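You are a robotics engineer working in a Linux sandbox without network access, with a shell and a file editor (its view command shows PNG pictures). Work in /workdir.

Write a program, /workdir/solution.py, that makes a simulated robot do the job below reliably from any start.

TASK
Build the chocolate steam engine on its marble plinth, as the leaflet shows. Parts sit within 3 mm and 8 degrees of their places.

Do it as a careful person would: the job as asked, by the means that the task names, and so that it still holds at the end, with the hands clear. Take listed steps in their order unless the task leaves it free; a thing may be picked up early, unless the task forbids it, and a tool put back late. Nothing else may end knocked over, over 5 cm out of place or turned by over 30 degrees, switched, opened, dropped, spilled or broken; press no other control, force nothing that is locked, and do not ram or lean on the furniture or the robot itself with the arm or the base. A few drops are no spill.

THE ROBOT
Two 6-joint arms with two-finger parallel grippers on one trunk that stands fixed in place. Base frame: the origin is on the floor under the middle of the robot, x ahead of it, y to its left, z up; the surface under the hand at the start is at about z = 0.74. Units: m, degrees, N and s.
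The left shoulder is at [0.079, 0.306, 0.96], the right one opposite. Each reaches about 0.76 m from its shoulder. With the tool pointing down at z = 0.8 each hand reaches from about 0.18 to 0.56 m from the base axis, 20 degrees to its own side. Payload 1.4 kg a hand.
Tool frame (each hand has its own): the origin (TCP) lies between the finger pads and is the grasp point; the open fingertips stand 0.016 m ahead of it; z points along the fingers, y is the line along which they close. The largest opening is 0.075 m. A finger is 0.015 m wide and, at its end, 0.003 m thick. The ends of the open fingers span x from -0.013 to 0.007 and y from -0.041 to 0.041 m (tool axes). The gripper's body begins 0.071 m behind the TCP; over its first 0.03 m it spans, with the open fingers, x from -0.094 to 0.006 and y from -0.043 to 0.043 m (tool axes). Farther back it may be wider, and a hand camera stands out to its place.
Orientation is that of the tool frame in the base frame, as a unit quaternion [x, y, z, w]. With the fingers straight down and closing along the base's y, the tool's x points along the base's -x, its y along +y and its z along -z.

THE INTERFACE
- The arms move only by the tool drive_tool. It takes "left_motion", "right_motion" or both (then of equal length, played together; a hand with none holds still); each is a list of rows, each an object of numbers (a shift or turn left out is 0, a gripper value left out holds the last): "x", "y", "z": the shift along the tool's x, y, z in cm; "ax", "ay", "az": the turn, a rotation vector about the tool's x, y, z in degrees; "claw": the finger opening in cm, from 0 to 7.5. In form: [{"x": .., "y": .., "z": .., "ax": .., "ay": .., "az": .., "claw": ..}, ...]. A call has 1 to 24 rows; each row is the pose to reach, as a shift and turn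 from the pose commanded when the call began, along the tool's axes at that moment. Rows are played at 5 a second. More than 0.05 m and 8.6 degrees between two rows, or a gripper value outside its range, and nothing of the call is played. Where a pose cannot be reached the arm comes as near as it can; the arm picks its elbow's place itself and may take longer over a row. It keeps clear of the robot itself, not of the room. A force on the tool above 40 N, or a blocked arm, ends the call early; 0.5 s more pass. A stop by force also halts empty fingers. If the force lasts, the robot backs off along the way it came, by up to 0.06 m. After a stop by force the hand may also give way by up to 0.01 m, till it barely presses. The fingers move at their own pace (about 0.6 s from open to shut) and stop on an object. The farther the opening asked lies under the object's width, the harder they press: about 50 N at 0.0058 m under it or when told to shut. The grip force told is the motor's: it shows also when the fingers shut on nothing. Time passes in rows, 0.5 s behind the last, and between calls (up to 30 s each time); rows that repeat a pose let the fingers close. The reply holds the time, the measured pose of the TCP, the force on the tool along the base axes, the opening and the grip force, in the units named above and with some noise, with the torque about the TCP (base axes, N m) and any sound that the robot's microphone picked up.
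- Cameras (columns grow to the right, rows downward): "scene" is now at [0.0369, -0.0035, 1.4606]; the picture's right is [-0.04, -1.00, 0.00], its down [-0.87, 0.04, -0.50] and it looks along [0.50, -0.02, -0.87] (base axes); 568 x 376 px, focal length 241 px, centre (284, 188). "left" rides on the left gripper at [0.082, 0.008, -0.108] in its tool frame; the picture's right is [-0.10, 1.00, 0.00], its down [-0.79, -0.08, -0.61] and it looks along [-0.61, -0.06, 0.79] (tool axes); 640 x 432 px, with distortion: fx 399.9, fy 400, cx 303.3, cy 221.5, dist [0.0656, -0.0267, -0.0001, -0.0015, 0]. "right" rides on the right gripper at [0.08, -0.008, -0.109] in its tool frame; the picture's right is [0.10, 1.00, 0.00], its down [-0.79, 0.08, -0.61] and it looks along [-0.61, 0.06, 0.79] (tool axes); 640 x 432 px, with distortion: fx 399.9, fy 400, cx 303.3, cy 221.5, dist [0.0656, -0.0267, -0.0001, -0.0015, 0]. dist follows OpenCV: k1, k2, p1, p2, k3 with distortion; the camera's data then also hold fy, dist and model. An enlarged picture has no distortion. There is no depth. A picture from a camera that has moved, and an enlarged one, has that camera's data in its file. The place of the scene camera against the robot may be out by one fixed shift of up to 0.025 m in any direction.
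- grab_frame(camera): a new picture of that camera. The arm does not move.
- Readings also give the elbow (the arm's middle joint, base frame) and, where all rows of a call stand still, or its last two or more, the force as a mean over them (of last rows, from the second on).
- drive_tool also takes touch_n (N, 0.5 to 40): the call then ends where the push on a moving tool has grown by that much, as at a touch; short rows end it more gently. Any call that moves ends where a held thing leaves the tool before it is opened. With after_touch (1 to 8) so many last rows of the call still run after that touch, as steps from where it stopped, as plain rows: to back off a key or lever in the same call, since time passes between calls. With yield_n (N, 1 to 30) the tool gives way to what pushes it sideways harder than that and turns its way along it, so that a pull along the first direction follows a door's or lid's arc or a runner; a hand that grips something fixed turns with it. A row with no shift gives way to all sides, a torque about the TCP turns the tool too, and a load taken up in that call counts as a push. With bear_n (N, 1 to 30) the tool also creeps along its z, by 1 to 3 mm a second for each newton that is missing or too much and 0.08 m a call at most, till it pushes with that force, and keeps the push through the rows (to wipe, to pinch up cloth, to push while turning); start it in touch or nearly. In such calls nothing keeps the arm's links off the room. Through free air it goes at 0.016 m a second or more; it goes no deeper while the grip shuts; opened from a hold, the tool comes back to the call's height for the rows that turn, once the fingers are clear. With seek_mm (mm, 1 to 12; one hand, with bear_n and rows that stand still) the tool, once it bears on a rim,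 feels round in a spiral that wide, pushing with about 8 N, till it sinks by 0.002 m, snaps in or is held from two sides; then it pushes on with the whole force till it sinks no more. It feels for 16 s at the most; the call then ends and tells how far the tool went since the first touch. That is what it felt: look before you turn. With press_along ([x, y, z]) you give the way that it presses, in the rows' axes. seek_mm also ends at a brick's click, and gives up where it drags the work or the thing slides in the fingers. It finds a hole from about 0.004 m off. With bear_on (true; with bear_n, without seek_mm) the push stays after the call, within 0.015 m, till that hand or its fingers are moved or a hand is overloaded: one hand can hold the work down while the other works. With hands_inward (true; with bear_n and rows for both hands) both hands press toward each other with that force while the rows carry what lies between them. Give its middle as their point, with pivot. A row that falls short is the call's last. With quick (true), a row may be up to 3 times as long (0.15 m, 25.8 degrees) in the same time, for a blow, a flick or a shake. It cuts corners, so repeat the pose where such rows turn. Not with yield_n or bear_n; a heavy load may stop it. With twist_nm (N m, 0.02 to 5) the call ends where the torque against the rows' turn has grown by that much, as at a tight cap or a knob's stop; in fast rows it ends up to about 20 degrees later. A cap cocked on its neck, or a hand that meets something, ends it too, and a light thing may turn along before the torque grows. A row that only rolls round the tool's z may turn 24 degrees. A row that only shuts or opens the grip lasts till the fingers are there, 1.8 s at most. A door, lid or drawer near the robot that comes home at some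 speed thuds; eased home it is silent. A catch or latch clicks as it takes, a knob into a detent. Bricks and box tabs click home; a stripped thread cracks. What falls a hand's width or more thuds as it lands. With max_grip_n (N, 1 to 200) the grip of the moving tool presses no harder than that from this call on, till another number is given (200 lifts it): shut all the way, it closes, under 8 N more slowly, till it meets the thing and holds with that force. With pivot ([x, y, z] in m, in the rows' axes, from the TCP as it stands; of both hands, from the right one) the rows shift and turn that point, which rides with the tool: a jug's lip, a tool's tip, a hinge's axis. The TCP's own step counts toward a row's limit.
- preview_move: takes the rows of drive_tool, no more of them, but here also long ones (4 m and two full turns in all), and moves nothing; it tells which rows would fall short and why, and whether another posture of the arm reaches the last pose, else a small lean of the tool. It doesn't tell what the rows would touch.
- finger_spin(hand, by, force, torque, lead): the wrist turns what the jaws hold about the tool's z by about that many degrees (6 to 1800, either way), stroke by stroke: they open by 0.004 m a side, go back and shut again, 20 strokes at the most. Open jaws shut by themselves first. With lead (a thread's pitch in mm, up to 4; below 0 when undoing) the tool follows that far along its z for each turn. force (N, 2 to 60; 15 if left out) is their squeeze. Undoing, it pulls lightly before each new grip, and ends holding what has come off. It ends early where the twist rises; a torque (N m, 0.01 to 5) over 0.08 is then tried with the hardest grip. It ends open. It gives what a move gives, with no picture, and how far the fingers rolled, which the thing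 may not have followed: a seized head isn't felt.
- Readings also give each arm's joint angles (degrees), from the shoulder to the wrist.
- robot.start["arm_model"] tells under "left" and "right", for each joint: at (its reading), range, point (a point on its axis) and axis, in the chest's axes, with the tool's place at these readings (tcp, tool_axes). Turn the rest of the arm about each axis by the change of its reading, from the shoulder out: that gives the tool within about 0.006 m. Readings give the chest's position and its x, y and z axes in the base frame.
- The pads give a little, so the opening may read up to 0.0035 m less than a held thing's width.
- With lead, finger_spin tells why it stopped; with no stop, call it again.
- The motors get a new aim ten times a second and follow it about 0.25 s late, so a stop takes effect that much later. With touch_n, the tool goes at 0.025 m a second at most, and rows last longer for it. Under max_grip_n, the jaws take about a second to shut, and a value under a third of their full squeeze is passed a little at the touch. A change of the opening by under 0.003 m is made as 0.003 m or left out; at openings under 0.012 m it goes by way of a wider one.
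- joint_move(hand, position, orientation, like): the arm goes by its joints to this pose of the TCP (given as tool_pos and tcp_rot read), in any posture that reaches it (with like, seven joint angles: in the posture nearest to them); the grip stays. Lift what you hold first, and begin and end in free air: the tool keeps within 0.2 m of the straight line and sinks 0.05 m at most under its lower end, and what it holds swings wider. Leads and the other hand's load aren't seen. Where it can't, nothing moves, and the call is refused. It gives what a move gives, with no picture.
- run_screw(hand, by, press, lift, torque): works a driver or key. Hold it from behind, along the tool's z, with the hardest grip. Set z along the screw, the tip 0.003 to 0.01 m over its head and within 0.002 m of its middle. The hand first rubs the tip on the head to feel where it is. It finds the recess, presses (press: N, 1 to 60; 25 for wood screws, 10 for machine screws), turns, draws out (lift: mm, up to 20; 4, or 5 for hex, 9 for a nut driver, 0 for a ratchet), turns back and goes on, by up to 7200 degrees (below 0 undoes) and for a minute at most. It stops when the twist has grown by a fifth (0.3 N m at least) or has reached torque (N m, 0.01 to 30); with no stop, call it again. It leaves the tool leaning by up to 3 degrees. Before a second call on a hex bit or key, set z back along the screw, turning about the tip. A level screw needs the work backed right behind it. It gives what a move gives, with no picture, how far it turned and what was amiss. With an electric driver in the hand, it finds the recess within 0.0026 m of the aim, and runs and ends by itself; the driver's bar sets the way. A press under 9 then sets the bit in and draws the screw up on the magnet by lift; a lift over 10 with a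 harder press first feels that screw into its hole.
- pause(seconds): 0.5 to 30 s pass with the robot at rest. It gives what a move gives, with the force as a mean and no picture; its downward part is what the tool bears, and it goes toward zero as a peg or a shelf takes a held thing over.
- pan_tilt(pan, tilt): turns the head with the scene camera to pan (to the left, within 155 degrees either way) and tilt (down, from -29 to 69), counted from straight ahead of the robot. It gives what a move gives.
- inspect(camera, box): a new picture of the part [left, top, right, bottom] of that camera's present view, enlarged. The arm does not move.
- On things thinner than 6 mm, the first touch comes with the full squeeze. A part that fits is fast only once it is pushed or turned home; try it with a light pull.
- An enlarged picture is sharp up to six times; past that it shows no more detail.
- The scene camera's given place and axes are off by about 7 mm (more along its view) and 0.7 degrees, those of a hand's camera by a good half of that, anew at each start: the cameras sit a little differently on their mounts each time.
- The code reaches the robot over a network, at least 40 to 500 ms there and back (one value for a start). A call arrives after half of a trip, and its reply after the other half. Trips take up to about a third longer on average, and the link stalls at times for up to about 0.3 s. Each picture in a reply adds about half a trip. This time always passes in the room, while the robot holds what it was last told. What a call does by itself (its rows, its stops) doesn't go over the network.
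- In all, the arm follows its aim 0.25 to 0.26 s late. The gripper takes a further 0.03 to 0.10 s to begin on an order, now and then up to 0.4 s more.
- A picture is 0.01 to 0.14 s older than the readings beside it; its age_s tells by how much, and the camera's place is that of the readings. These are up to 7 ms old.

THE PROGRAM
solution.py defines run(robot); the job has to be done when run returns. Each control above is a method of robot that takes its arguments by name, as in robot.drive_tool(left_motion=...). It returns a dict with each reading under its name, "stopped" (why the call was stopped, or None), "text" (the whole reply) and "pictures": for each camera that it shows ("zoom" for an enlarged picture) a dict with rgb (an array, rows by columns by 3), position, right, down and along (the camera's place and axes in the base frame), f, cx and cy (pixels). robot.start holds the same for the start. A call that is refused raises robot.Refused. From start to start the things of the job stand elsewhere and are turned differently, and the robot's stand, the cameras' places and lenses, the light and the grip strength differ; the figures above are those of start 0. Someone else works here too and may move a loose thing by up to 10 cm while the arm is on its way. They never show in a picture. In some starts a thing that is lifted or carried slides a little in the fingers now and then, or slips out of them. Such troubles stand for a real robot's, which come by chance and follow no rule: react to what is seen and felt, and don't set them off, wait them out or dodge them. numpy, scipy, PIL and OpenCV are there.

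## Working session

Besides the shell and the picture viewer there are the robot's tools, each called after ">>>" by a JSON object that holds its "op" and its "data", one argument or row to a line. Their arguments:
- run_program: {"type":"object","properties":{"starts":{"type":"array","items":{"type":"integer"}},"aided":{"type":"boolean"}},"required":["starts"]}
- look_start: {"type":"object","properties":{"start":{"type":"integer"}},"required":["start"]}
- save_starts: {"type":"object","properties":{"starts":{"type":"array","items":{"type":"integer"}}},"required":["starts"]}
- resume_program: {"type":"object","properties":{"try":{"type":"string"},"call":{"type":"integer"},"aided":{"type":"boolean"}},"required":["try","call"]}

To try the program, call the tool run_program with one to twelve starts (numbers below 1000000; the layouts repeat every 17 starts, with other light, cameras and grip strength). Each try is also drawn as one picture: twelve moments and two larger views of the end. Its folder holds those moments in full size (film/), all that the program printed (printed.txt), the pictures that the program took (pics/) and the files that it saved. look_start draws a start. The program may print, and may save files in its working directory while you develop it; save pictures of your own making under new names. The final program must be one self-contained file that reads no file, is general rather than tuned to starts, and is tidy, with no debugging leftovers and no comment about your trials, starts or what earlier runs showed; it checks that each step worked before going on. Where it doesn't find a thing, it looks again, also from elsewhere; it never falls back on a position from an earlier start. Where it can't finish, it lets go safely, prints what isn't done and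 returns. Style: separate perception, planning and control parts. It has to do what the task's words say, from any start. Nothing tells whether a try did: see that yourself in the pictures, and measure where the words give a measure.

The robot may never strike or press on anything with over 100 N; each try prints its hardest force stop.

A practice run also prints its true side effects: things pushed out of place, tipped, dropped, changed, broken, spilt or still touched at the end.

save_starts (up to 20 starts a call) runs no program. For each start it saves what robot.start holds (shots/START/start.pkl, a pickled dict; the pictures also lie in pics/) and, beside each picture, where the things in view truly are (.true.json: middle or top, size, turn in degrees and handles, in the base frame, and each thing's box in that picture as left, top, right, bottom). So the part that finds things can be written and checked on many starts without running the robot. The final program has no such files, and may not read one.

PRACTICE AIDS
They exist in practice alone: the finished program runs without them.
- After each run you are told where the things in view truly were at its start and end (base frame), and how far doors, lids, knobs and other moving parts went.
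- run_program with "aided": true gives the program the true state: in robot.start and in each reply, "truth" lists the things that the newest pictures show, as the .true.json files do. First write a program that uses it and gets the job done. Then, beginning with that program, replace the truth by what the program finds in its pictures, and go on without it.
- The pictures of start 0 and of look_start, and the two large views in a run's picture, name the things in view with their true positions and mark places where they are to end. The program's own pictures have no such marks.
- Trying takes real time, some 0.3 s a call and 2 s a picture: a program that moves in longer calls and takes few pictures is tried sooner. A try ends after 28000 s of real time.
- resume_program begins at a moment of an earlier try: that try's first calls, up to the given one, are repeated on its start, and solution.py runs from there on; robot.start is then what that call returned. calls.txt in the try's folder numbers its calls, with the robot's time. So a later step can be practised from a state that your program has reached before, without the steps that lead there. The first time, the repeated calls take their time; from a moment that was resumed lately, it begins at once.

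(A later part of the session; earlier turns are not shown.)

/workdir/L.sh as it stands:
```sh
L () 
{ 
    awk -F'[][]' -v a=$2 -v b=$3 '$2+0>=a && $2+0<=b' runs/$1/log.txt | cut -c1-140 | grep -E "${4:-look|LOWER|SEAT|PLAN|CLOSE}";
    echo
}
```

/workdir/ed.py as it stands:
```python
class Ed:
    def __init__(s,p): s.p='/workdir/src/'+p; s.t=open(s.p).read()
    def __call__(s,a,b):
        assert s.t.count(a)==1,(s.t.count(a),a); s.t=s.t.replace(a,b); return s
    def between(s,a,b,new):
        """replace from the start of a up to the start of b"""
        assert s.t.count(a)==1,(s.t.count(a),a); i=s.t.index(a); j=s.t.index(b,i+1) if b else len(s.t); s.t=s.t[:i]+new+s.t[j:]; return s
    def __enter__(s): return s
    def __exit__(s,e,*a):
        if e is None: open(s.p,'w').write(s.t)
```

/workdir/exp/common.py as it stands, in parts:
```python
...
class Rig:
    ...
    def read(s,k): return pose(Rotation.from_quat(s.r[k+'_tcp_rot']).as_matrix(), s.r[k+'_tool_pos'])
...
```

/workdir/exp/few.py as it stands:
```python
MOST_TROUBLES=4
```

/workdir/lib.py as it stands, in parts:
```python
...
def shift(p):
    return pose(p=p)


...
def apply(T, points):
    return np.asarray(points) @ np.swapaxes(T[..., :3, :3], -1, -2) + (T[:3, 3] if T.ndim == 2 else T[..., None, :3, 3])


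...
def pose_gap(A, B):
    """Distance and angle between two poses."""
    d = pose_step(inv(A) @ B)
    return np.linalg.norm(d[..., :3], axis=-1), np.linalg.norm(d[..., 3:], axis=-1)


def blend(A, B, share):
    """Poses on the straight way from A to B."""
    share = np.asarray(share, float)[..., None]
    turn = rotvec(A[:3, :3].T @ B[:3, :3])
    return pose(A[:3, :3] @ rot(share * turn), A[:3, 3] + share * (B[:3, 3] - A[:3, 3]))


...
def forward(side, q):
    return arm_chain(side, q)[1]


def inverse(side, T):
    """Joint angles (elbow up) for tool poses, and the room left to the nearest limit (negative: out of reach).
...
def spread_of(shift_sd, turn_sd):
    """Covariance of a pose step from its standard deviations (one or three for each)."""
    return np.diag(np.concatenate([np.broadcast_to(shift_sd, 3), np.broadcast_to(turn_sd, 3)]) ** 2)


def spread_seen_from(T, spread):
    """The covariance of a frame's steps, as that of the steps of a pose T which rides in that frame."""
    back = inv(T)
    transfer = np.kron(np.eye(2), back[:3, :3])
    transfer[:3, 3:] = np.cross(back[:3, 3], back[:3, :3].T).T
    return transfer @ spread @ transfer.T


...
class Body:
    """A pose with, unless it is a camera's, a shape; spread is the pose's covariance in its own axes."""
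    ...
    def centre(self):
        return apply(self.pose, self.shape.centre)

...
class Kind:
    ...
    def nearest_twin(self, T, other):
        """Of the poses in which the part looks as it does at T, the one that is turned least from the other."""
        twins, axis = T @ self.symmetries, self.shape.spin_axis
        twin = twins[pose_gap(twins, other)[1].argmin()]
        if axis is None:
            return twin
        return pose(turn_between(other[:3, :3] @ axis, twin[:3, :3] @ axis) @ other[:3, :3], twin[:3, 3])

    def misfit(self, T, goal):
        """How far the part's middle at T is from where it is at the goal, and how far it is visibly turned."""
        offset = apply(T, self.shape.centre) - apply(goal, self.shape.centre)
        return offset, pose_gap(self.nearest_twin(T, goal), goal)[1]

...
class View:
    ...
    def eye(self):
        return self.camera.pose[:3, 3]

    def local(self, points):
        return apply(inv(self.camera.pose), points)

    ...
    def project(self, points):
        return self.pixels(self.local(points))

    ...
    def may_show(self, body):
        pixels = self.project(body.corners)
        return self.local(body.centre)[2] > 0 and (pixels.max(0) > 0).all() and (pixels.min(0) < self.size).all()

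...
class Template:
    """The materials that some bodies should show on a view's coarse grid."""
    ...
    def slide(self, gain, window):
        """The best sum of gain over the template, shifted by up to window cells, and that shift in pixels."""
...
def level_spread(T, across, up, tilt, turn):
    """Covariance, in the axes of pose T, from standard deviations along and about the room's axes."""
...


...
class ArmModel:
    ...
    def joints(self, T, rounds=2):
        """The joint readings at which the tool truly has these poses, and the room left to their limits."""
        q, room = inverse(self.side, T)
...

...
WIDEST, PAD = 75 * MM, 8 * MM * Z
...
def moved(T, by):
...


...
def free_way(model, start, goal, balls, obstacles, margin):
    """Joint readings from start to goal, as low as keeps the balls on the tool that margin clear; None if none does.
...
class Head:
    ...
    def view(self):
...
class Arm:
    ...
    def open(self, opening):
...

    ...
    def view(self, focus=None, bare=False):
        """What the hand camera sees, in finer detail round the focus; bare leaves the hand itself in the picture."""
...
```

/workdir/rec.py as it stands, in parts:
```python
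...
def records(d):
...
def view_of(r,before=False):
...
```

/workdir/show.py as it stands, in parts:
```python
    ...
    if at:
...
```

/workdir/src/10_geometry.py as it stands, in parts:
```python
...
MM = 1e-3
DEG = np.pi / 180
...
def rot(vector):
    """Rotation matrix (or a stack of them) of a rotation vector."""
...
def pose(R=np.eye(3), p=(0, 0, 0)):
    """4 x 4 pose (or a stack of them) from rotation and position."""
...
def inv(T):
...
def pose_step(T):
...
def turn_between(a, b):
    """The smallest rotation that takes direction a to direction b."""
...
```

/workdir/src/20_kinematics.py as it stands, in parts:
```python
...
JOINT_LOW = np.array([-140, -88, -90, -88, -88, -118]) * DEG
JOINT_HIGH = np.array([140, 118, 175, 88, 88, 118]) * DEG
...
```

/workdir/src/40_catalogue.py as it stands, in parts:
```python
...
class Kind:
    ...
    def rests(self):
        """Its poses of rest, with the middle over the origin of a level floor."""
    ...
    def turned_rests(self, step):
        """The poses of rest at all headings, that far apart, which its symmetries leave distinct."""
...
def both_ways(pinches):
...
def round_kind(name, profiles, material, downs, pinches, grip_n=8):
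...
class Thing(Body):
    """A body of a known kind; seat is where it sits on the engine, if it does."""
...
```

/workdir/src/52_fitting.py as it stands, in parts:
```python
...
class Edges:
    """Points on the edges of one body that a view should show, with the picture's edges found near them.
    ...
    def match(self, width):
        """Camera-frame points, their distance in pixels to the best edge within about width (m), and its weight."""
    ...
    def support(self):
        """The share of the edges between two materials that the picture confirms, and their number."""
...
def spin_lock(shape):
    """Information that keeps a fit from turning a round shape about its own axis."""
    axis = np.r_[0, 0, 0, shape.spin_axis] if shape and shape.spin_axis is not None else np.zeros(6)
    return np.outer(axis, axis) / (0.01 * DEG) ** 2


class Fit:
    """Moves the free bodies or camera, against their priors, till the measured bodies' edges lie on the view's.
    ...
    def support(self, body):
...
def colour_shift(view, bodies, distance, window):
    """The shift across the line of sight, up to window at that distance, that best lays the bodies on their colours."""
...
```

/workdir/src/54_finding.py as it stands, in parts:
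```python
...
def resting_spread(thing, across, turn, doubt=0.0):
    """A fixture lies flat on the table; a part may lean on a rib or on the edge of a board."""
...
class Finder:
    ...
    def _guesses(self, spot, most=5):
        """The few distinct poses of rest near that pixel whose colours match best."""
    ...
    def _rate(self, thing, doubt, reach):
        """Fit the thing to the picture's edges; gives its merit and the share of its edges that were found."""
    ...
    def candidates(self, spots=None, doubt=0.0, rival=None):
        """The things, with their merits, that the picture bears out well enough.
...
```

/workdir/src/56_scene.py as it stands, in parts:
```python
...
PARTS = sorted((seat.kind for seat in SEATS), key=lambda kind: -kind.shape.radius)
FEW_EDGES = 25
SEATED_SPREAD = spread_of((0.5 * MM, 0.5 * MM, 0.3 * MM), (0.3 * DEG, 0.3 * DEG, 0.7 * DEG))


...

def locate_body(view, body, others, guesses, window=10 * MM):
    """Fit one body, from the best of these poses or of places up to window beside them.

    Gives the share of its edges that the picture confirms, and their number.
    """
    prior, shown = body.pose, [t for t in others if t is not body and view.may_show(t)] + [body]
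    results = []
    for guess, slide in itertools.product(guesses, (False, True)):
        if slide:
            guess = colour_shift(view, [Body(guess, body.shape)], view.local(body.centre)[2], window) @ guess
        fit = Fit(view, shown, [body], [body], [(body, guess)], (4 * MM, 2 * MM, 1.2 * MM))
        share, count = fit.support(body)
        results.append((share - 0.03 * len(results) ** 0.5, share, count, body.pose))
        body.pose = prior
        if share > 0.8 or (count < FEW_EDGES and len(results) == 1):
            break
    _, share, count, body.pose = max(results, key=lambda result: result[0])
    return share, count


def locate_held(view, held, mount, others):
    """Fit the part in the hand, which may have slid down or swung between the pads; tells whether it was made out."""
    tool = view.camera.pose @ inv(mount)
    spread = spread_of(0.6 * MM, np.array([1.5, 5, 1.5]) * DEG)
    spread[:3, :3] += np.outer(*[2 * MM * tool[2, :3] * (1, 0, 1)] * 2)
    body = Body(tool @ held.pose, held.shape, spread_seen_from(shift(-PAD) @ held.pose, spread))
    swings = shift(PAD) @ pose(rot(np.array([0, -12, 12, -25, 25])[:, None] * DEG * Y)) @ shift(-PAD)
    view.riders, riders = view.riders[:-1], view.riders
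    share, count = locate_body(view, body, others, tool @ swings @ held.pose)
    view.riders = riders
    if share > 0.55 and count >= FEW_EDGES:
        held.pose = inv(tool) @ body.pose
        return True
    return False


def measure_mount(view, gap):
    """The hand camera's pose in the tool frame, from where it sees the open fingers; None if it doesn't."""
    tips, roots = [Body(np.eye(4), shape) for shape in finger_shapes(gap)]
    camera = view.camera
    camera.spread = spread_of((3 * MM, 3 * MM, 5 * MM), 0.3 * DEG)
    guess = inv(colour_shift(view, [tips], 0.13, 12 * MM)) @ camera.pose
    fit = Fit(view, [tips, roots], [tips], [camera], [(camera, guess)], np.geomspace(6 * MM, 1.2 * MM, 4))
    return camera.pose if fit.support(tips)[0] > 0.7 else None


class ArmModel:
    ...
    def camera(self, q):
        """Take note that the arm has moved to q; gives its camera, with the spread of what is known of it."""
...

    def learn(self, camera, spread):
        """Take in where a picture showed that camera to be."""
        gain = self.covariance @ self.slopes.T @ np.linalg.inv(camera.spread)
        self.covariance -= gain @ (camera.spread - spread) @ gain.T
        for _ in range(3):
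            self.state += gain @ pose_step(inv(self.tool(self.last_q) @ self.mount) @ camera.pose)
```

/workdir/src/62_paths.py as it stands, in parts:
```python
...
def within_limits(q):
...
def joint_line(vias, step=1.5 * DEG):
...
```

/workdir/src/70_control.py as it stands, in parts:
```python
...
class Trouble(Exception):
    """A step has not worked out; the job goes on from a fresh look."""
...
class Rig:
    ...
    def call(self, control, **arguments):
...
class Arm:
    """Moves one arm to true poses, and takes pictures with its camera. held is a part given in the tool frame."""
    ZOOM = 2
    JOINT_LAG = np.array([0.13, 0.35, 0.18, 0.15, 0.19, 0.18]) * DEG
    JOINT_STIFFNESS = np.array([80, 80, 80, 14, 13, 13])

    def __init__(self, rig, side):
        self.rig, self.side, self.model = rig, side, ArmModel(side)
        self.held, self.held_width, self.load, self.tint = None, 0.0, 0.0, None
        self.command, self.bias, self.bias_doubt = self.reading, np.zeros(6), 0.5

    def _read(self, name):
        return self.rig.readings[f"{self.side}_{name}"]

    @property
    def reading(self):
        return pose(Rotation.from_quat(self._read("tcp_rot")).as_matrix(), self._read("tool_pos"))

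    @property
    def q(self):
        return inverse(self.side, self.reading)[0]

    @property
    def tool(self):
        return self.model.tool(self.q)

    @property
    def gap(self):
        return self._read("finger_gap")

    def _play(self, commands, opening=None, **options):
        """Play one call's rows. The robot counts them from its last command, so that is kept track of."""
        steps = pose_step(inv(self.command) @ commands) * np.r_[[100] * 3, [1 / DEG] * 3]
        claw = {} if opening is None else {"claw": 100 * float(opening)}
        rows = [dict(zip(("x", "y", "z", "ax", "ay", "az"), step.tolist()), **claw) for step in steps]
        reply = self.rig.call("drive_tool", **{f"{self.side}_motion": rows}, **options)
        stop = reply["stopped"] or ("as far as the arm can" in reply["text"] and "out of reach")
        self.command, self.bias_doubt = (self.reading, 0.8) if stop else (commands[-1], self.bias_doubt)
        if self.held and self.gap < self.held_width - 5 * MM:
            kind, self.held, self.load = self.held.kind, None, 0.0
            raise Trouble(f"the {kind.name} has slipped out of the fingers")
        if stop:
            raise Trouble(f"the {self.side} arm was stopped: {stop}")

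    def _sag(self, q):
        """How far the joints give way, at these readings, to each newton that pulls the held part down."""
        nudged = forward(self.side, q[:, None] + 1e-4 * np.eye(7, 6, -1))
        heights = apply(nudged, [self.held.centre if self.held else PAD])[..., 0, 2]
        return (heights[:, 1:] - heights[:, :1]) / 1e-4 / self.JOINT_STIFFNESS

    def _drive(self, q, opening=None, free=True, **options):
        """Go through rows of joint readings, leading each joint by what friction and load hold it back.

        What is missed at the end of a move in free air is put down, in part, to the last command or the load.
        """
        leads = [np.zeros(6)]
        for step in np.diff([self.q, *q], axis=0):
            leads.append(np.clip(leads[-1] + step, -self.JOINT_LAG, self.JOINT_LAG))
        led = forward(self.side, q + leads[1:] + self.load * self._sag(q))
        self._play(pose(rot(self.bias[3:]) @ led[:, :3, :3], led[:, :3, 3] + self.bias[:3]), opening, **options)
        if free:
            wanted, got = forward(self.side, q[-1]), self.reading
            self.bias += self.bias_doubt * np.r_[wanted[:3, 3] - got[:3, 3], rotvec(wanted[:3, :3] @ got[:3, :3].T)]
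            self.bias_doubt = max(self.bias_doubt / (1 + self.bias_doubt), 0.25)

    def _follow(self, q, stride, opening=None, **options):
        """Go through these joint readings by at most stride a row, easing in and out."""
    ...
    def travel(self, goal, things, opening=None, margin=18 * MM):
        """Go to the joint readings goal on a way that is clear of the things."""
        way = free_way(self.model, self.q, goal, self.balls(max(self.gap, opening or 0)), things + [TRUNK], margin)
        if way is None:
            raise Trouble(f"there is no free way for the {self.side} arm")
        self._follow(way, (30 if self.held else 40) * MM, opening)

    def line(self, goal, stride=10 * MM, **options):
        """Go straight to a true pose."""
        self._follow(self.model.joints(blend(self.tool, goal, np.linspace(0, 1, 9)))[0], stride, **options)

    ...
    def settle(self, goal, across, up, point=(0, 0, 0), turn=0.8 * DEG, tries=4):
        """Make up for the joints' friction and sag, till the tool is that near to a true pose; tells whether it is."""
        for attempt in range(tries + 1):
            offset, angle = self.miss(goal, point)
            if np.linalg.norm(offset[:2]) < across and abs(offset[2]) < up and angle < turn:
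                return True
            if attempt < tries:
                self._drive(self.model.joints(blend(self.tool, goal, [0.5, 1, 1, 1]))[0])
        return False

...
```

```bash
cd /workdir; python3 - <<'E'
exec(open('/workdir/ed.py').read())
with Ed('20_kinematics.py') as R:
    R("""JOINT_LOW = np.array([-140, -88, -90, -88, -88, -118]) * DEG
""","""JOINT_LOW = np.array([-140, -88, -90, -88, -88, -118]) * DEG
""")
    R("bend = np.arccos(np.clip(cos_bend, -1, 1))","bend = np.arccos(np.clip(cos_bend, -1, np.cos(4 * DEG)))")
    R('''def arm_chain(''','''def within_limits(q, margin):
    """The nearest joint angles that keep this margin from the limits, and a wider one from a straight elbow."""
    return np.clip(q, np.where(np.arange(6) == 2, 15 * DEG + 3 * margin, JOINT_LOW + margin), JOINT_HIGH - margin)


def arm_chain(''')
with Ed('62_paths.py') as R:
    R.between("def within_limits(q):","def joint_line(","")
    R("within_limits(model.joints(raised, 1)[0])","within_limits(model.joints(raised, 1)[0], 3 * DEG)")
with Ed('10_geometry.py') as R:
    R("from scipy.optimize import linprog","from scipy.optimize import least_squares, linprog")
with Ed('40_catalogue.py') as R:
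    R('''    """A sort of part. It can rest with any of downs pointing down; a pinch is (point, closing axis, width, cost)."""
''','''    """A sort of part. A pinch is (point, closing axis, width, cost).

    It can be put down with any of downs pointing down, and may also come to lie with one of perches so.
    """
''')
    R('''    enough_support: float = 0.6
''','''    enough_support: float = 0.6
    perches: tuple = ()
''')
    R.between("    def rests(self):","def both_ways(",'''    def rests(self, downs, step):
        """For each way down, its poses of rest over the origin of a level floor, at distinct headings a step apart."""
        for down in downs:
            R = turn_between(down, -Z)
            middle = R @ self.shape.centre
            rest = pose(R, [-middle[0], -middle[1], -(self.shape.corners @ R[2]).min()])
            keeps_level = np.sum(self.symmetries[:, :3, :3] @ R[2] @ R[2] > 0.999)
            yield pose(rot(np.arange(0, 2 * np.pi / keeps_level - 1e-6, step)[:, None] * Z)) @ rest


''')
    R('''def round_kind(name, profiles, material, downs, pinches, grip_n=8):
''','''def round_kind(name, profiles, material, downs, pinches, slants=(), grip_n=8):
    """A turned part. A pinch is (height, width, cost); slants are the angles from upright at which it may perch."""
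''')
    R("for height, width, cost in pinches], grip_n)","""for height, width, cost in pinches], grip_n,
                perches=[rot(slant * DEG * Y) @ -Z for slant in slants])""")
    R("[(8, 23, 0), (11, 23, 1)])","[(8, 23, 0), (11, 23, 1)], (110, 141, 165))")
    R("[(8, 18, 0), (11, 18, 1)])","[(8, 18, 0), (11, 18, 1)], (135,))")
    R("[(10, 16, 0), (13.5, 16, 0.7)])","[(10, 16, 0), (13.5, 16, 0.7)], (127,))")
    R("[(12, 20, 0), (16, 20, 0.3)], 5)","[(12, 20, 0), (16, 20, 0.3)], (113, 141, 180), 5)")
    R('''    """A body of a known kind; seat is where it sits on the engine, if it does."""
    kind: Kind = None
    seat: Seat = None
''','''    """A body of a known kind; seat is where it sits on the engine, if it does."""
    kind: Kind = None
    seat: Seat = None

    def at(self, T, spread=None):
        return Thing(T, self.shape, spread, self.kind)
''')
with Ed('60_grasping.py') as R:
    R("list(self.kind.turned_rests(30 * DEG))","list(self.kind.rests(self.kind.downs, 30 * DEG))")
with Ed('52_fitting.py') as R:
    R("(np.sum(one.normal * other.normal, 1) < 0.7)","(np.sum(one.normal * other.normal, 1) < 0.76)")
    R('''    def spread(self, body):''','''    def strain(self):
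        """How far the poses and sizes have had to leave their priors, as a sum of squared standard deviations."""
        steps = [(pose_step(inv(mean) @ body.pose), information) for body, (mean, information) in self.priors.items()]
        return sum(step @ information @ step for step, information in steps) + self.firmness @ self.swells.ravel() ** 2

    def spread(self, body):''')
    R('''

def spin_lock(''','''
    def crease_support(self):
        """How many more of the edges within one material the picture confirms than not, as a share of all edges."""
        if not len(self.points):
            return 0.0
        return float(np.sum(np.minimum(8 * self.match(0.5 * MM)[2][~self.clear], 2) - 1) / len(self.points))


def spin_lock(''')
with Ed('54_finding.py') as R:
    R("np.concatenate(list(kind.turned_rests(15 * DEG)))","np.concatenate(list(kind.rests([*kind.downs, *kind.perches], 15 * DEG)))")
    R("def _guesses(self, spot, most=5):","def _guesses(self, spot, most):")
    R("trials[:26])","trials[:6 * most])")
    R.between("    def _rate(self","    def candidates(",'''    def _rate(self, thing, doubt, reach):
        """Fit the thing to the picture's edges; gives its merit and the share of its edges that were found."""
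        thing.spread = resting_spread(thing, 10 * MM, 15 * DEG, doubt)
        fit = Fit(self.view, self.known + [thing], [thing], [thing], reaches=np.geomspace(reach, 1.5 * MM, 3))
        share, count = fit.support(thing)
        score = Template(self.view, [thing], self.stride).slide(self.gain, 0)[0]
        area = score * (self.stride * np.linalg.norm(thing.centre - self.view.eye) / self.view.f) ** 2
        likely = 1 if thing.pose[2, 2] > 0.9 else 0.9 if thing.pose[2, 2] > -0.9 else 0.8
        return (likely * area * credit(fit, thing), share) if count > 12 else (0, 0)

''')
    R('''class Finder:''','''def credit(fit, thing):
    """How well a fit bears a thing out, as a factor of about 1 at best."""
    return fit.support(thing)[0] ** 2 * (1 + 0.4 * fit.edges[thing].crease_support()) / (1 + fit.strain() / 50)


class Finder:''')
    R("def candidates(self, spots=None, doubt=0.0, rival=None):","def candidates(self, spots=None, doubt=0.0, rival=None, most=5):")
    R("self._guesses(spot)]","self._guesses(spot, most)]")
    R("twin = Thing(rival.pose, rival.shape, kind=rival.kind)","twin = rival.at(rival.pose)")
E
python3 build.py exp/dbg.py exp/few.py
cat > tmp/t.py <<'E'
from rec import *
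def tstr(T): return f'{np.degrees(np.arccos(T[2,2])):.0f}/{np.degrees(np.arctan2(T[1,2],T[0,2])):.0f}'
for d,ns,name in [('016_start6',[88,89,90,93,94,95,105],'steam dome'),('016_start12',[116,117,118,119,126,127,128],'sand dome')]:
    RR=records(d)
    for n in ns:
        v,T,_=view_of(RR[n]); t=next(t for t in T if t.kind.name==name); t0=time.time(); T.remove(t)
        F=Finder(v,t.kind,T); C=F.candidates([v.project(t.centre)],most=12)
        print(d,n,f'{time.time()-t0:.1f}s',' | '.join(f'{m*1e6:.0f} {tstr(c.pose)} s{Edges(v,c,T+[c],2*MM).support()[0]:.2f}' for c,m in sorted(C.items(),key=lambda x:-x[1])[:5]))
E
python3 -c "exec(open('tmp/t.py').read())"
```

```text
016_start6 88 0.5s 534 0/71 s1.00 | 397 96/155 s0.96 | 388 91/-24 s0.90 | 269 152/-25 s0.91 | 190 175/-162 s0.77
016_start6 89 0.5s 521 0/118 s1.00 | 390 90/-20 s0.93 | 359 96/159 s0.93 | 215 151/-22 s0.88 | 173 171/106 s0.70
016_start6 90 0.6s 496 1/144 s0.99 | 385 84/-25 s0.91 | 294 96/155 s0.88 | 230 142/-25 s0.86 | 161 170/-104 s0.68
016_start6 93 0.8s 263 111/13 s0.80 | 231 136/-121 s1.00 | 205 82/-164 s0.82 | 189 115/106 s0.76 | 168 139/-117 s1.00
016_start6 94 0.4s 345 141/-112 s1.00 | 267 110/17 s0.87 | 208 109/123 s0.77 | 174 82/-161 s0.83 | 161 102/131 s0.88
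016_start6 95 0.6s 348 147/-102 s0.99 | 260 113/29 s0.86 | 208 109/120 s0.77 | 202 98/143 s0.85 | 192 96/4 s0.76
016_start6 105 0.5s 466 1/75 s0.98 | 319 109/46 s0.87 | 312 86/-137 s0.90 | 276 165/45 s0.85 | 231 93/35 s0.80
016_start12 116 0.5s 293 90/86 s0.95 | 290 90/-94 s0.94 | 261 3/-57 s0.91 | 178 128/-88 s0.86 | 141 138/89 s0.71
016_start12 117 0.4s 303 90/86 s1.00 | 230 3/162 s0.85 | 183 140/81 s0.84 | 179 91/177 s0.82 | 177 178/-24 s0.85
016_start12 118 0.4s 289 90/86 s1.00 | 192 4/-179 s0.82 | 166 94/179 s0.81 | 158 139/76 s0.80 | 151 175/14 s0.83
016_start12 119 0.4s 231 90/86 s0.92 | 151 94/-179 s0.79 | 142 4/167 s0.71 | 131 146/65 s0.78 | 124 89/-4 s0.71
016_start12 126 0.4s 241 91/4 s0.94 | 205 134/20 s0.92 | 178 100/-86 s0.86 | 174 135/166 s0.82 | 173 90/-176 s0.78
016_start12 127 0.4s 263 91/4 s0.96 | 199 139/29 s0.93 | 188 130/167 s0.87 | 175 92/-177 s0.85 | 162 165/93 s0.92
016_start12 128 0.4s 65 91/-176 s0.60 | 60 92/5 s0.59
```

```bash
cd /workdir; cat > tmp/t.py <<'E'
from rec import *
import lib
def tstr(T): return f'{np.degrees(np.arccos(T[2,2])):.0f}/{np.degrees(np.arctan2(T[1,2],T[0,2])):.0f}'
oc=lib.credit
def cr(fit,t):
    if fit.support(t)[0]>.93: print('   ',tstr(t.pose),'share %.2f'%fit.support(t)[0],'crease %.2f'%fit.edges[t].crease_support(),'strain %.1f'%fit.strain(),'swell',fit.swells[0]*100,'step',pose_step(inv(fit.priors[t][0])@t.pose)*U,'z',t.centre[2]*1e3)
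    return oc(fit,t)
lib.credit=cr
for d,ns,name in [('016_start6',[88,93,94,95],'steam dome'),('016_start12',[116,126],'sand dome')]:
    RR=records(d)
    for n in ns:
        print(n); v,T,_=view_of(RR[n]); t=next(t for t in T if t.kind.name==name); t0=time.time(); T.remove(t)
        F=Finder(v,t.kind,T); C=F.candidates([v.project(t.centre)],most=12)
E
python3 -c "exec(open('tmp/t.py').read())"
```

```text
88
    0/71 share 1.00 crease 0.00 strain 0.3 swell [0.19 0.16 0.6 ] step [-0.78  0.67  0.63 -0.47  0.16 -0.  ] z 751.6276713884225
    96/155 share 0.96 crease 0.00 strain 2.9 swell [-1.04 -0.24 -0.63] step [ 1.06 -1.07 -3.22 -5.01  6.37  0.  ] z 749.2232093556552
    152/-25 share 0.93 crease -0.22 strain 16.4 swell [ 2.39 -3.98  0.53] step [  2.17  -0.24   2.72   2.1  -11.45   0.02] z 749.5535050889156
    100/157 share 0.96 crease 0.00 strain 686.8 swell [-0.53 -1.4  -1.86] step [ -3.43  -4.59  -0.26 -22.75   8.16  -0.26] z 750.0370980635319
93
    139/-117 share 0.99 crease 0.00 strain 58.1 swell [-0.06 -0.02 -0.05] step [-0.32 -1.11 -0.09 -7.6   1.22 -0.08] z 757.5929752027661
    138/-120 share 0.98 crease 0.00 strain 277.6 swell [ 0.13  0.67 -1.13] step [ 0.3   4.39  0.6  28.56 -5.61 -0.16] z 757.6448018223855
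    136/-121 share 1.00 crease 0.00 strain 36.9 swell [ 0.75  3.15 -0.49] step [  1.16   0.07  -2.78  10.3  -26.26   0.02] z 755.3461765245235
94
    141/-112 share 0.99 crease 0.00 strain 0.7 swell [-0.02 -0.    0.14] step [ 0.04 -1.14 -0.2  -4.53 -0.47  0.  ] z 757.6406587773886
95
    147/-102 share 0.99 crease 0.00 strain 3.1 swell [ 0.29  0.27 -0.33] step [ 0.83 -0.78  0.16 -6.66 -6.67 -0.  ] z 757.206519015767
    149/-103 share 0.95 crease 0.01 strain 41.4 swell [-0.05 -0.5   0.24] step [ 0.5   4.27  0.68 27.12  0.91  0.04] z 757.7133762969839
    135/-114 share 0.94 crease 0.00 strain 80.6 swell [ 1.18  2.91 -3.95] step [ -0.29  -2.65  -2.73   4.18 -25.5    0.07] z 753.9987950148608
116
    90/86 share 0.94 crease 0.34 strain 0.2 swell [-0.31  0.13 -0.12] step [0.17 0.57 0.25 4.01 0.5  0.  ] z 748.7565464853412
    90/-94 share 0.95 crease 0.18 strain 0.1 swell [-0.32  0.16 -0.08] step [ 0.14  0.47 -0.23  4.06  0.05 -0.  ] z 748.8531582165674
126
```

```bash
cd /workdir; python3 - <<'E'
exec(open('/workdir/ed.py').read())
with Ed('52_fitting.py') as R:
    R("(0.01 * DEG) ** 2","(0.2 * DEG) ** 2")
with Ed('56_scene.py') as R:
    R.between("def locate_body(","def measure_mount(",'''def locate_body(view, body, others, guesses, window=10 * MM):
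    """Fit one body, from the best of these poses or, if there is a window, of places that far beside them.

    Gives the share of its edges that the picture confirms, and their number.
    """
    prior, shown = body.pose, [t for t in others if t is not body and view.may_show(t)] + [body]
    results = []
    for guess, slide in itertools.product(guesses, (False, True) if window else (False,)):
        if slide:
            guess = colour_shift(view, [Body(guess, body.shape)], view.local(body.centre)[2], window) @ guess
        fit = Fit(view, shown, [body], [body], [(body, guess)], (4 * MM, 2 * MM, 1.2 * MM) if window else (2 * MM, 1.2 * MM))
        share, count = fit.support(body)
        results.append((share - 0.03 * len(results) ** 0.5 - fit.strain() / 200, share, count, body.pose))
        body.pose = prior
        if results[-1][0] > 0.8 or (count < FEW_EDGES and len(results) == 1):
            break
    _, share, count, body.pose = max(results, key=lambda result: result[0])
    return share, count


def borne_out(view, thing, others):
    """How well another picture bears out a guess at a part's pose, as a factor of about 1 at best."""
    twin = thing.at(thing.pose, level_spread(thing.pose, 2 * MM, 1.5 * MM, 3 * DEG, 5 * DEG))
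    fit = Fit(view, [t for t in others if view.may_show(t)] + [twin], [twin], [twin], reaches=(4 * MM, 2 * MM, 1.2 * MM))
    return max(credit(fit, twin), 0.3) if fit.support(twin)[1] >= FEW_EDGES else 0.7


def judge_seating(view, thing, place, others):
    """Whether a picture shows a part in its place (True), not there (False), or leaves it open (None).

    Also gives the pose in which it shows the part, if it does.
    """
    place = place @ inv(thing.kind.nearest_twin(np.eye(4), inv(place) @ thing.pose) @ np.eye(4)) if False else place
    home = thing.at(place, level_spread(place, 1.2 * MM, 0.3 * MM, 0.7 * DEG, 1.5 * DEG))
    share, count = locate_body(view, home, others, [place], 0)
    if count < FEW_EDGES:
        return None, None
    astray = thing.at(place, level_spread(place, 3 * MM, 4 * MM, 6 * DEG, 6 * DEG))
    guesses = [moved(place, height * MM * Z) for height in (0, 4, 9)]
    if share < 0.85 and locate_body(view, astray, others, guesses)[0] > max(share + 0.15, 0.6):
        home = astray
    elif share < 0.55:
        return (False if share < 0.3 else None), None
    offset, angle = thing.kind.misfit(home.pose, place)
    return bool(np.linalg.norm(offset) < PLACE_MM * MM and angle < PLACE_DEG * DEG), home.pose


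@dataclass(eq=False)
class Held(Thing):
    """A part in the hand, given in the tool frame; anchor is the pose in which it was last found to have settled."""
    anchor: np.ndarray = None
    measured: bool = False


def locate_held(view, held, mount, others):
    """Fit the part in the hand, which mostly stays as it was taken but may slide down or swing between the pads."""
    tool, to_part = view.camera.pose @ inv(mount), shift(-PAD) @ held.anchor
    swing = 2 * DEG if held.shape.spin_axis is not None else 5 * DEG
    steady = spread_of(0.5 * MM, 1 * DEG)
    loose = spread_of((0.9 * MM, 0.6 * MM, 0.9 * MM), (1.5 * DEG, swing, 1.5 * DEG))
    loose[:3, :3] += np.outer(*[2.5 * MM * tool[2, :3] * (1, 0, 1)] * 2)
    stays, slid = [held.at(tool @ held.anchor, spread_seen_from(to_part, spread)) for spread in (steady, loose)]
    view.riders, riders = view.riders[:-1], view.riders
    share, count = locate_body(view, stays, others, [stays.pose], 0)
    if count >= FEW_EDGES:
        if share > 0.55:
            held.pose = inv(tool) @ stays.pose
        if share < 0.85 or not held.measured or pose_gap(held.pose, held.anchor)[0] > 1.2 * MM:
            swings = shift(PAD) @ pose(rot(np.array([0, -12, 12, -25, 25])[:, None] * DEG * Y)) @ shift(-PAD)
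            better, count = locate_body(view, slid, others, tool @ swings @ held.anchor)
            moves = not held.measured or pose_gap(tool @ held.anchor, slid.pose)[0] > 1.5 * MM
            if count >= FEW_EDGES and better > max(0.55, share + (-0.03 if moves else 0.1)):
                held.pose = held.anchor = inv(tool) @ slid.pose
                held.measured = True
    view.riders = riders


''')
    R("    place = place @ inv(thing.kind.nearest_twin(np.eye(4), inv(place) @ thing.pose) @ np.eye(4)) if False else place\n","    place = thing.kind.nearest_twin(place, thing.pose)\n")
    R("FEW_EDGES = 25\n","FEW_EDGES = 25\nPLACE_MM, PLACE_DEG = 2.6, 7\n")
    R('''    def learn(self, camera, spread):''','''    def nearest_joints(self, T, point):
        """Joint readings, within the limits, that take a point of the tool where pose T has it, turned as alike as can be."""
        def miss(q):
            tool = self.tool(q)
            return np.r_[(apply(tool, point) - apply(T, point)) / MM, pose_step(inv(T) @ tool)[3:] / (2 * DEG)]

        q = self.joints(T)[0]
        low, high = within_limits(np.array([[-np.pi], [np.pi]]), 1.5 * DEG)
        if (q > low).all() and (q < high).all():
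            return q
        return least_squares(miss, within_limits(q, 2 * DEG), bounds=(low, high), x_scale=DEG, max_nfev=12).x

    def learn(self, camera, spread):''')
with Ed('70_control.py') as R:
    R.between("    def _play(self","    def _sag(self",'''    def _play(self, commands, opening=None, **options):
        """Play rows to these poses. The robot counts them from its last command, so that is kept track of."""
        pairs = list(zip([self.command, *commands], commands))
        counts = [int(np.max(np.divide(pose_gap(a, b), (48 * MM, 8 * DEG)))) + 1 for a, b in pairs]
        commands = np.vstack([blend(a, b, np.arange(1, n + 1) / n) for (a, b), n in zip(pairs, counts)])
        claw = {} if opening is None else {"claw": 100 * float(opening)}
        for part in np.array_split(commands, -(-len(commands) // 24)):
            steps = pose_step(inv(self.command) @ part) * np.repeat([100, 1 / DEG], 3)
            rows = [dict(zip(("x", "y", "z", "ax", "ay", "az"), step.tolist()), **claw) for step in steps]
            reply = self.rig.call("drive_tool", **{f"{self.side}_motion": rows}, **options)
            stop = reply["stopped"] or ("as far as the arm can" in reply["text"] and "out of reach")
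            self.command, self.bias_doubt = (self.reading, 0.8) if stop else (part[-1], self.bias_doubt)
            if self.held and self.gap < self.held_width - 5 * MM:
                kind, self.held, self.load = self.held.kind, None, 0.0
                raise Trouble(f"the {kind.name} has slipped out of the fingers")
            if stop:
                raise Trouble(f"the {self.side} arm was stopped: {stop}")

''')
    R('''        self._play(pose(rot(self.bias[3:]) @ led[:, :3, :3], led[:, :3, 3] + self.bias[:3]), opening, **options)
''','''        led = inverse(self.side, pose(rot(self.bias[3:]) @ led[:, :3, :3], led[:, :3, 3] + self.bias[:3]))[0]
        self._play(forward(self.side, within_limits(led, 0.3 * DEG)), opening, **options)
''')
    R('''            self.bias_doubt = max(''','''            self.bias = np.clip(self.bias, -self.MOST_BIAS, self.MOST_BIAS)
            self.bias_doubt = max(''')
    R('''    JOINT_STIFFNESS = np.array([80, 80, 80, 14, 13, 13])
''','''    JOINT_STIFFNESS = np.array([80, 80, 80, 14, 13, 13])
    MOST_BIAS = np.repeat([12 * MM, 3 * DEG], 3)
''')
    R('''        heights = apply(nudged, [self.held.centre if self.held else PAD])[..., 0, 2]''','''        heights = apply(nudged, [self.point])[..., 0, 2]''')
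    R('''    def _play(self''','''    @property
    def point(self):
        """The point of the tool that matters most."""
        return self.held.centre if self.held else PAD

    def _joints(self, poses):
        return np.array([self.model.nearest_joints(T, self.point) for T in poses])

    def _play(self''')
    R("self._follow(self.model.joints(blend(self.tool, goal, np.linspace(0, 1, 9)))[0], stride, **options)",
      "self._follow(np.vstack([self.q, self._joints(blend(self.tool, goal, np.arange(1, 9) / 8))]), stride, **options)")
    R("self._drive(self.model.joints(blend(self.tool, goal, [0.5, 1, 1, 1]))[0])","self._drive(self._joints(blend(self.tool, goal, [0.5, 1]))[[0, 1, 1, 1]])")
    R('''        way = free_way(self.model, self.q, goal,''','''        goal = within_limits(goal, 1.5 * DEG)
        way = free_way(self.model, self.q, goal,''')
E
python3 build.py exp/dbg.py exp/few.py
cat > tmp/t.py <<'E'
from rec import *
import sys
# replay the held estimates of each carry
for d in ['016_start0','016_start3','016_start9','016_start12']:
    RR=records(d); H=None
    for n,r in RR.items():
        if not r.get('held0'): H=None; continue
        name=r['held0'][0]
        if name not in('lamp','truffle'): continue
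        v,T,h=view_of(r)
        if H is None: H=Held(r['held0'][1],h.shape,None,h.kind,None,r['held0'][1]); P0=H.pose; print('\n',d,name,end=': ')
        a=H.anchor; locate_held(v,H,r['mount'],T); o,_=H.kind.misfit(H.pose,P0); s=pose_step(H.pose@inv(P0))*U; o2,_=H.kind.misfit(r['held'][1],P0)
        print(f"{n}{'*' if H.anchor is not a else ''}({o[0]*1e3:.1f},{o[2]*1e3:.1f},{s[4]:.0f}|{o2[0]*1e3:.1f},{o2[2]*1e3:.1f})",end=' ')
E
python3 -c "exec(open('tmp/t.py').read())" | cut -c1-420
```

```text
 016_start0 lamp: 83*(-0.5,-0.3,-4|-0.8,-0.0) 84(-0.4,-0.3,-5|-0.7,-0.1) 85(-0.4,-0.3,-5|0.4,0.2) 86(-0.4,-0.3,-5|-0.8,0.1) 87(-0.4,-0.3,-5|-0.7,0.0) 88(-0.4,-0.3,-5|-0.7,-0.1) 89(-0.3,-0.3,-5|0.3,0.4) 
 016_start0 truffle: 121*(-0.2,-1.6,1|-0.1,-0.1) 122(-0.2,-1.6,1|-0.3,0.2) 123(-0.4,-1.6,1|-0.7,0.6) 124(-0.4,-1.6,1|-0.0,1.3) 125(-0.3,-1.6,1|-0.6,0.6) 126(-0.4,-1.6,0|-1.1,1.1) 127(-0.4,-1.7,1|-1.1,1.1) 
 016_start0 truffle: 133*(-0.1,-2.2,1|-0.2,-0.4) 134(-0.0,-2.2,1|-0.2,-0.2) 135(-0.4,-2.4,1|-0.4,-0.5) 136*(-0.6,-4.4,1|-1.1,-1.9) 137(-0.8,-4.4,1|-1.3,-1.9) 138(-0.9,-4.5,1|-1.6,-1.9) 139(-0.9,-4.5,1|-1.6,-1.8) 140(-1.0,-4.5,1|-1.8,-1.5) 141*(-1.0,-6.3,1|-2.3,-2.7) 142(-1.2,-6.3,0|-2.2,-3.1) 143(-1.2,-6.3,0|-2.2,-3.0) 144(-1.3,-6.5,1|-2.2,-3.3) 145(-1.4,-6.5,1|-2.1,-3.5) 146*(-2.1,-6.6,-2|-2.7,-4.4) 
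 016_start3 lamp: 85*(1.2,1.1,-0|0.9,1.3) 86(1.3,1.0,-0|1.0,1.2) 87(1.3,1.0,-0|1.1,1.1) 88(1.3,1.0,-0|1.2,0.9) 
 016_start3 lamp: 93*(-0.3,0.6,0|-0.0,0.1) 94(-0.4,0.6,-0|-0.1,0.1) 95(-0.3,0.5,0|0.2,0.2) 96(-0.3,0.5,0|0.3,0.1) 97(-0.3,0.5,0|0.3,0.1) 
 016_start3 truffle: 131*(-0.6,-1.3,-0|-0.4,-0.0) 132(-0.7,-1.3,-0|-0.6,0.2) 133(-0.8,-1.3,-1|-1.1,0.8) 134(-0.8,-1.3,-0|-1.3,1.0) 135(-0.7,-1.3,-0|-1.5,1.4) 136(-0.8,-1.4,-0|-1.6,1.5) 
 016_start9 lamp: 77*(0.5,5.3,1|0.3,4.6) 78(0.4,5.3,1|-0.2,5.0) 79(0.5,5.3,1|0.6,5.5) 80(0.5,5.3,1|1.2,4.7) 81(0.5,5.3,1|1.2,4.5) 82(0.5,5.3,1|1.4,4.4) 83(0.5,5.3,1|1.3,4.3) 84(0.5,5.3,1|1.2,4.4) 85(0.5,5.3,1|1.3,4.5) 86(0.5,5.4,1|1.3,4.3) 87(0.5,5.4,1|1.3,4.3) 88(0.2,5.2,1|1.4,3.9) 89(0.3,5.2,1|1.7,3.7) 90(0.3,5.2,1|1.8,3.5) 91(0.3,5.2,1|1.8,3.5) 92*(-0.1,3.3,1|2.2,1.5) 93(-0.1,3.3,1|2.3,1.2) 94(-0.1,3.3,1|2.5,1.2) 
 016_start12 lamp: 74*(-1.3,-0.8,-3|-0.5,-1.9) 75(-1.3,-0.6,-3|-0.7,-1.4) 76(-1.3,-0.6,-3|-0.9,-1.1) 77(-1.4,-0.7,-3|-1.1,-0.9) 
 016_start12 lamp: 82*(0.0,4.0,0|0.2,3.6) 83(0.0,4.1,0|0.1,4.0) 84(0.2,4.1,1|0.5,4.3) 85(0.2,4.1,1|0.8,4.1) 86(0.2,4.1,1|0.9,4.1) 87(0.2,4.1,1|1.0,4.1) 88(0.2,4.1,1|1.0,4.1) 89(0.2,4.1,1|0.9,4.0) 90(0.2,4.1,1|1.0,4.1) 91(0.2,4.1,1|1.1,4.1) 92(0.2,4.1,1|1.1,4.1) 93(0.2,4.0,1|1.0,4.1) 94(0.2,4.1,1|1.0,4.1) 95(0.1,4.0,1|1.1,3.9) 96(0.1,4.0,1|1.0,3.9) 97(0.1,4.0,1|1.0,3.9) 
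 016_start12 truffle: 146*(-1.4,0.6,-1|-0.8,0.3) 147(-1.5,0.6,-1|-1.5,1.4) 148(-1.5,0.6,-1|-2.2,2.5) 149(-1.4,0.6,-1|-2.8,3.6) 
 016_start12 truffle: 155*(0.0,3.5,0|0.1,3.6) 156(0.1,3.6,0|-0.2,4.5) 157(-0.0,3.6,0|-0.8,5.3) 158(0.0,3.7,0|-1.3,6.2) 
```

```bash
cd /workdir; . ./L.sh; L 016_start12 370 480 "LOWER|PLAN|CLOSE|PRESS|line|TROUB" | cut -c1-125 | head -40;  python3 show.py @lamp:170 016_start12 83 85 86 88 016_start9 78 80 81 92
```

```text
[ 379] PLAN lamp (514,-204,746) 7^ yaw4 -> r cost 5.7 w16 table (470,43,759) 0v yaw120 from (515,-205,765) 7v yaw154 1s
[ 384] line miss [-0.1 -0.3 0.1] 0.2 F=[2. 0. -0.]
[ 388] line miss [0.2 0.3 -0.3] 0.2 F=[5. 0. -1.]
[ 393] CLOSE gap 15.3 F 7.4 moved [0.2 -0.2 1.1]
[ 394] line miss [0.5 0.3 1.9] 0.1 F=[1. -0. -0.]
[ 397] PLAN lamp in hand -> r cost 5.7 w16 table (290,-157,757) 2v yaw-150 0s
[ 402] line miss [1.3 1.2 0.3] 0.3 F=[-0. -1. 1.]
[ 406] line miss [-0.2 0.1 0.3] 0.4 F=[1. 1. -1.]
[ 410] line miss [-0.6 0.6 -0.7] 0.2 F=[-1. 0. 1.]
[ 413] line miss [-0.9 0.2 0.6] 0.2 F=[0. 0. -0.]
[ 416] PLAN lamp (291,-158,740) 1^ yaw60 -> l cost 1.4 w16 seat7 (375,236,833) 0v yaw-96 from (290,-158,759) 1v yaw15 0s
[ 423] line miss [-0.1 -2.1 3.2] 0.4 F=[-1. -1. 0.]
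[ 428] line miss [-0.6 -1.2 0.6] 0.3 F=[0. -0. 1.]
[ 436] CLOSE gap 15.4 F 6.5 moved [0.3 1.5 -3.9]
[ 437] line miss [-0.6 1.3 -2.1] 0.2 F=[1. -5. -1.]
[ 440] PLAN lamp in hand -> l cost 0.0 w16 seat7 (375,236,833) 2v yaw-96 0s
[ 446] line miss [0.6 0.4 1.3] 0.1 F=[-1. 1. 1.]
[ 466] line miss [0.7 0.3 -3.5] 0.3 F=[-1. 0. 3.]
[ 467] PRESS -2.5 went [-0.3 0.1 0.1] F=[0. -1. 3.]
[ 468] PRESS 0.1 went [-0.5 0.1 0.9] F=[-0. 0. 0.]
[ 471] LOWERED False [0.2 -1.4 9.4] 0.5
[ 472] line miss [0.6 0.7 -1.3] 0.1 F=[2. -0. 0.]
```

View /workdir/tmp/a.png

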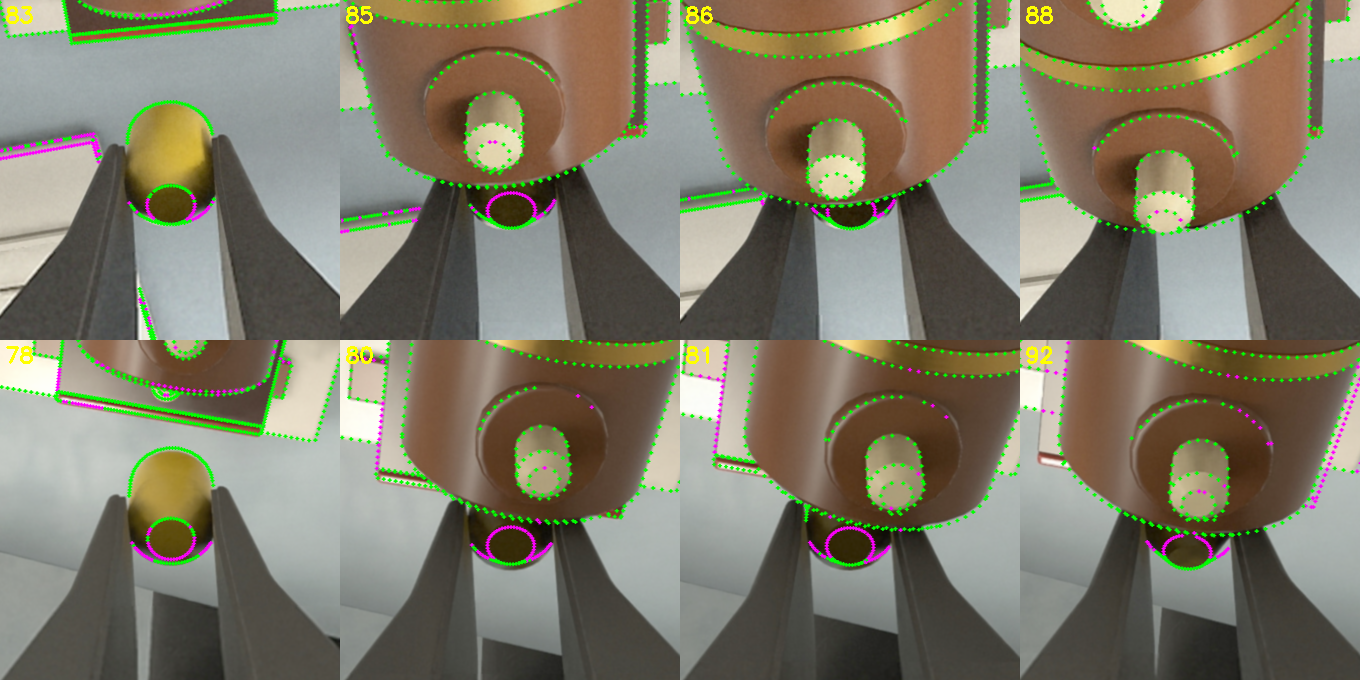

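```bash
cd /workdir; . ./L.sh; L 016_start12 424 560 "LOWER|SEAT|TROUB|settle|CLOSE" | cut -c1-100 | head -40; L 016_start9 380 560 "LOWER|SEAT|TROUB|CLOSE|PLAN" | cut -c1-120;  L 016_start3 440 560 "LOWER|SEAT|TROUB|CLOSE|PLAN" | cut -c1-120; grep -h CLOSE runs/016*/log.txt | sed 's/.*moved//' | tr -d '[]' | python3 -c "
import sys,numpy as np
a=np.loadtxt(sys.stdin); print(len(a),'rms',np.sqrt((a**2).mean(0)),'p95',np.percentile(abs(a),95,axis=0),'max',abs(a).max(0))"
```

```text
[ 424] settle True n=1 to [0.2 -0.1 0.6] 0.3
[ 431] settle False n=3 to [1.3 -0.3 0.4] 0.4
[ 436] CLOSE gap 15.4 F 6.5 moved [0.3 1.5 -3.9]
[ 449] settle True n=3 to [0.1 0.1 -0.9] 0.2
[ 453] settle True n=1 to [-0. -0.3 -0.1] 0.3
[ 458] settle True n=2 to [-0.1 0.5 0.1] 0.1
[ 462] settle True n=1 to [0.5 -0.2 0.1] 0.1
[ 471] LOWERED False [0.2 -1.4 9.4] 0.5
[ 473] settle True n=1 to [0.5 0.3 0.6] 0.1
[ 478] settle True n=2 to [0.4 0. 0.3] 0.2
[ 483] settle True n=2 to [-0. -0. 0.] 0.2
[ 492] LOWERED False [-1. -0.2 9.6] 0.3
[ 496] settle False n=3 to [0.1 -1.2 -0.9] 0.3
[ 501] settle True n=2 to [-0.1 -0.5 -0.1] 0.2
[ 510] LOWERED False [0.3 0.2 9.8] 1.5
[ 512] settle True n=1 to [0.2 0.3 0.2] 0.4
[ 522] LOWERED True [0.3 0. 2.3] 0.1
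[ 528] SEATED True lamp [-0.2 -0. 0.1] 0.1
[ 534] settle True n=1 to [-1. -0.8 0.6] 0.3
[ 540] settle True n=2 to [-0.2 -0.2 0.6] 0.2
[ 545] CLOSE gap 25.1 F 8.7 moved [-0.6 -0.1 -1.]
[ 556] settle True n=2 to [0.1 -0.4 -0.5] 0.2

[ 380] SEATED True cab [-0.1 0.5 0.4] 0.8
[ 380] PLAN lamp (454,-23,740) 2^ yaw-2 -> l cost 1.6 w16 seat7 (301,161,834) 15v yaw21 from (453,-24,762) 14v yaw43 0s
[ 397] CLOSE gap 14.8 F 11.9 moved [0.4 2.6 -5.2]
[ 401] PLAN lamp in hand -> l cost 0.6 w16 seat7 (302,161,839) 5v yaw21 0s
[ 429] LOWERED False [1. 0.4 8.8] 1.7
[ 459] LOWERED False [-1.6 -0. 7.] 0.5
[ 483] LOWERED False [-3. -1.3 1.6] 1.0
[ 504] TROUBLE the left arm was stopped: out of reach
[ 505] TROUBLE the left arm was stopped: out of reach
[ 506] TROUBLE the left arm was stopped: out of reach
[ 507] TROUBLE the left arm was stopped: out of reach
[ 508] TROUBLE the left arm was stopped: out of reach

[ 453] PLAN lamp (407,-495,740) 1^ yaw-77 -> r cost 1.8 w16 seat7 (298,129,834) 1v yaw-7 from (408,-496,763) 1v yaw103 0
[ 468] CLOSE gap 15.2 F 11.3 moved [0.4 0.2 0.]
[ 472] PLAN lamp in hand -> r cost 2.8 w16 seat7 (300,129,838) 2v yaw-7 0s
[ 491] LOWERED True [0.7 -0.5 0.6] 0.1
[ 497] SEATED True lamp [-0.5 0.1 0.1] 0.4
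[ 497] PLAN funnel (345,27,740) 1^ yaw14 -> l cost 0.4 w26 seat8 (329,136,890) 0v yaw52 from (348,29,771) 1v yaw29 0s
[ 516] CLOSE gap 24.2 F 7.8 moved [-0.4 -1.2 0.6]
[ 520] PLAN funnel in hand -> l cost 0.0 w25 seat8 (330,135,888) 0v yaw37 0s
[ 533] LOWERED True [0.4 -0.1 -0.3] 1.0
[ 539] SEATED True funnel [0.3 0.3 0.2] 1.1
[ 539] PLAN steam dome (586,-91,745) 3^ yaw-1 -> r cost 2.3 w23 seat9 (351,136,879) 30v yaw-173 from (583,-95,765) 28v y
[ 557] CLOSE gap 21.8 F 7.9 moved [-0.9 -0.3 -0.6]

90 rms [0.95008772 0.8483317  1.62183024] p95 [1.9  1.7  3.71] max [3.5 2.6 5.2]
```

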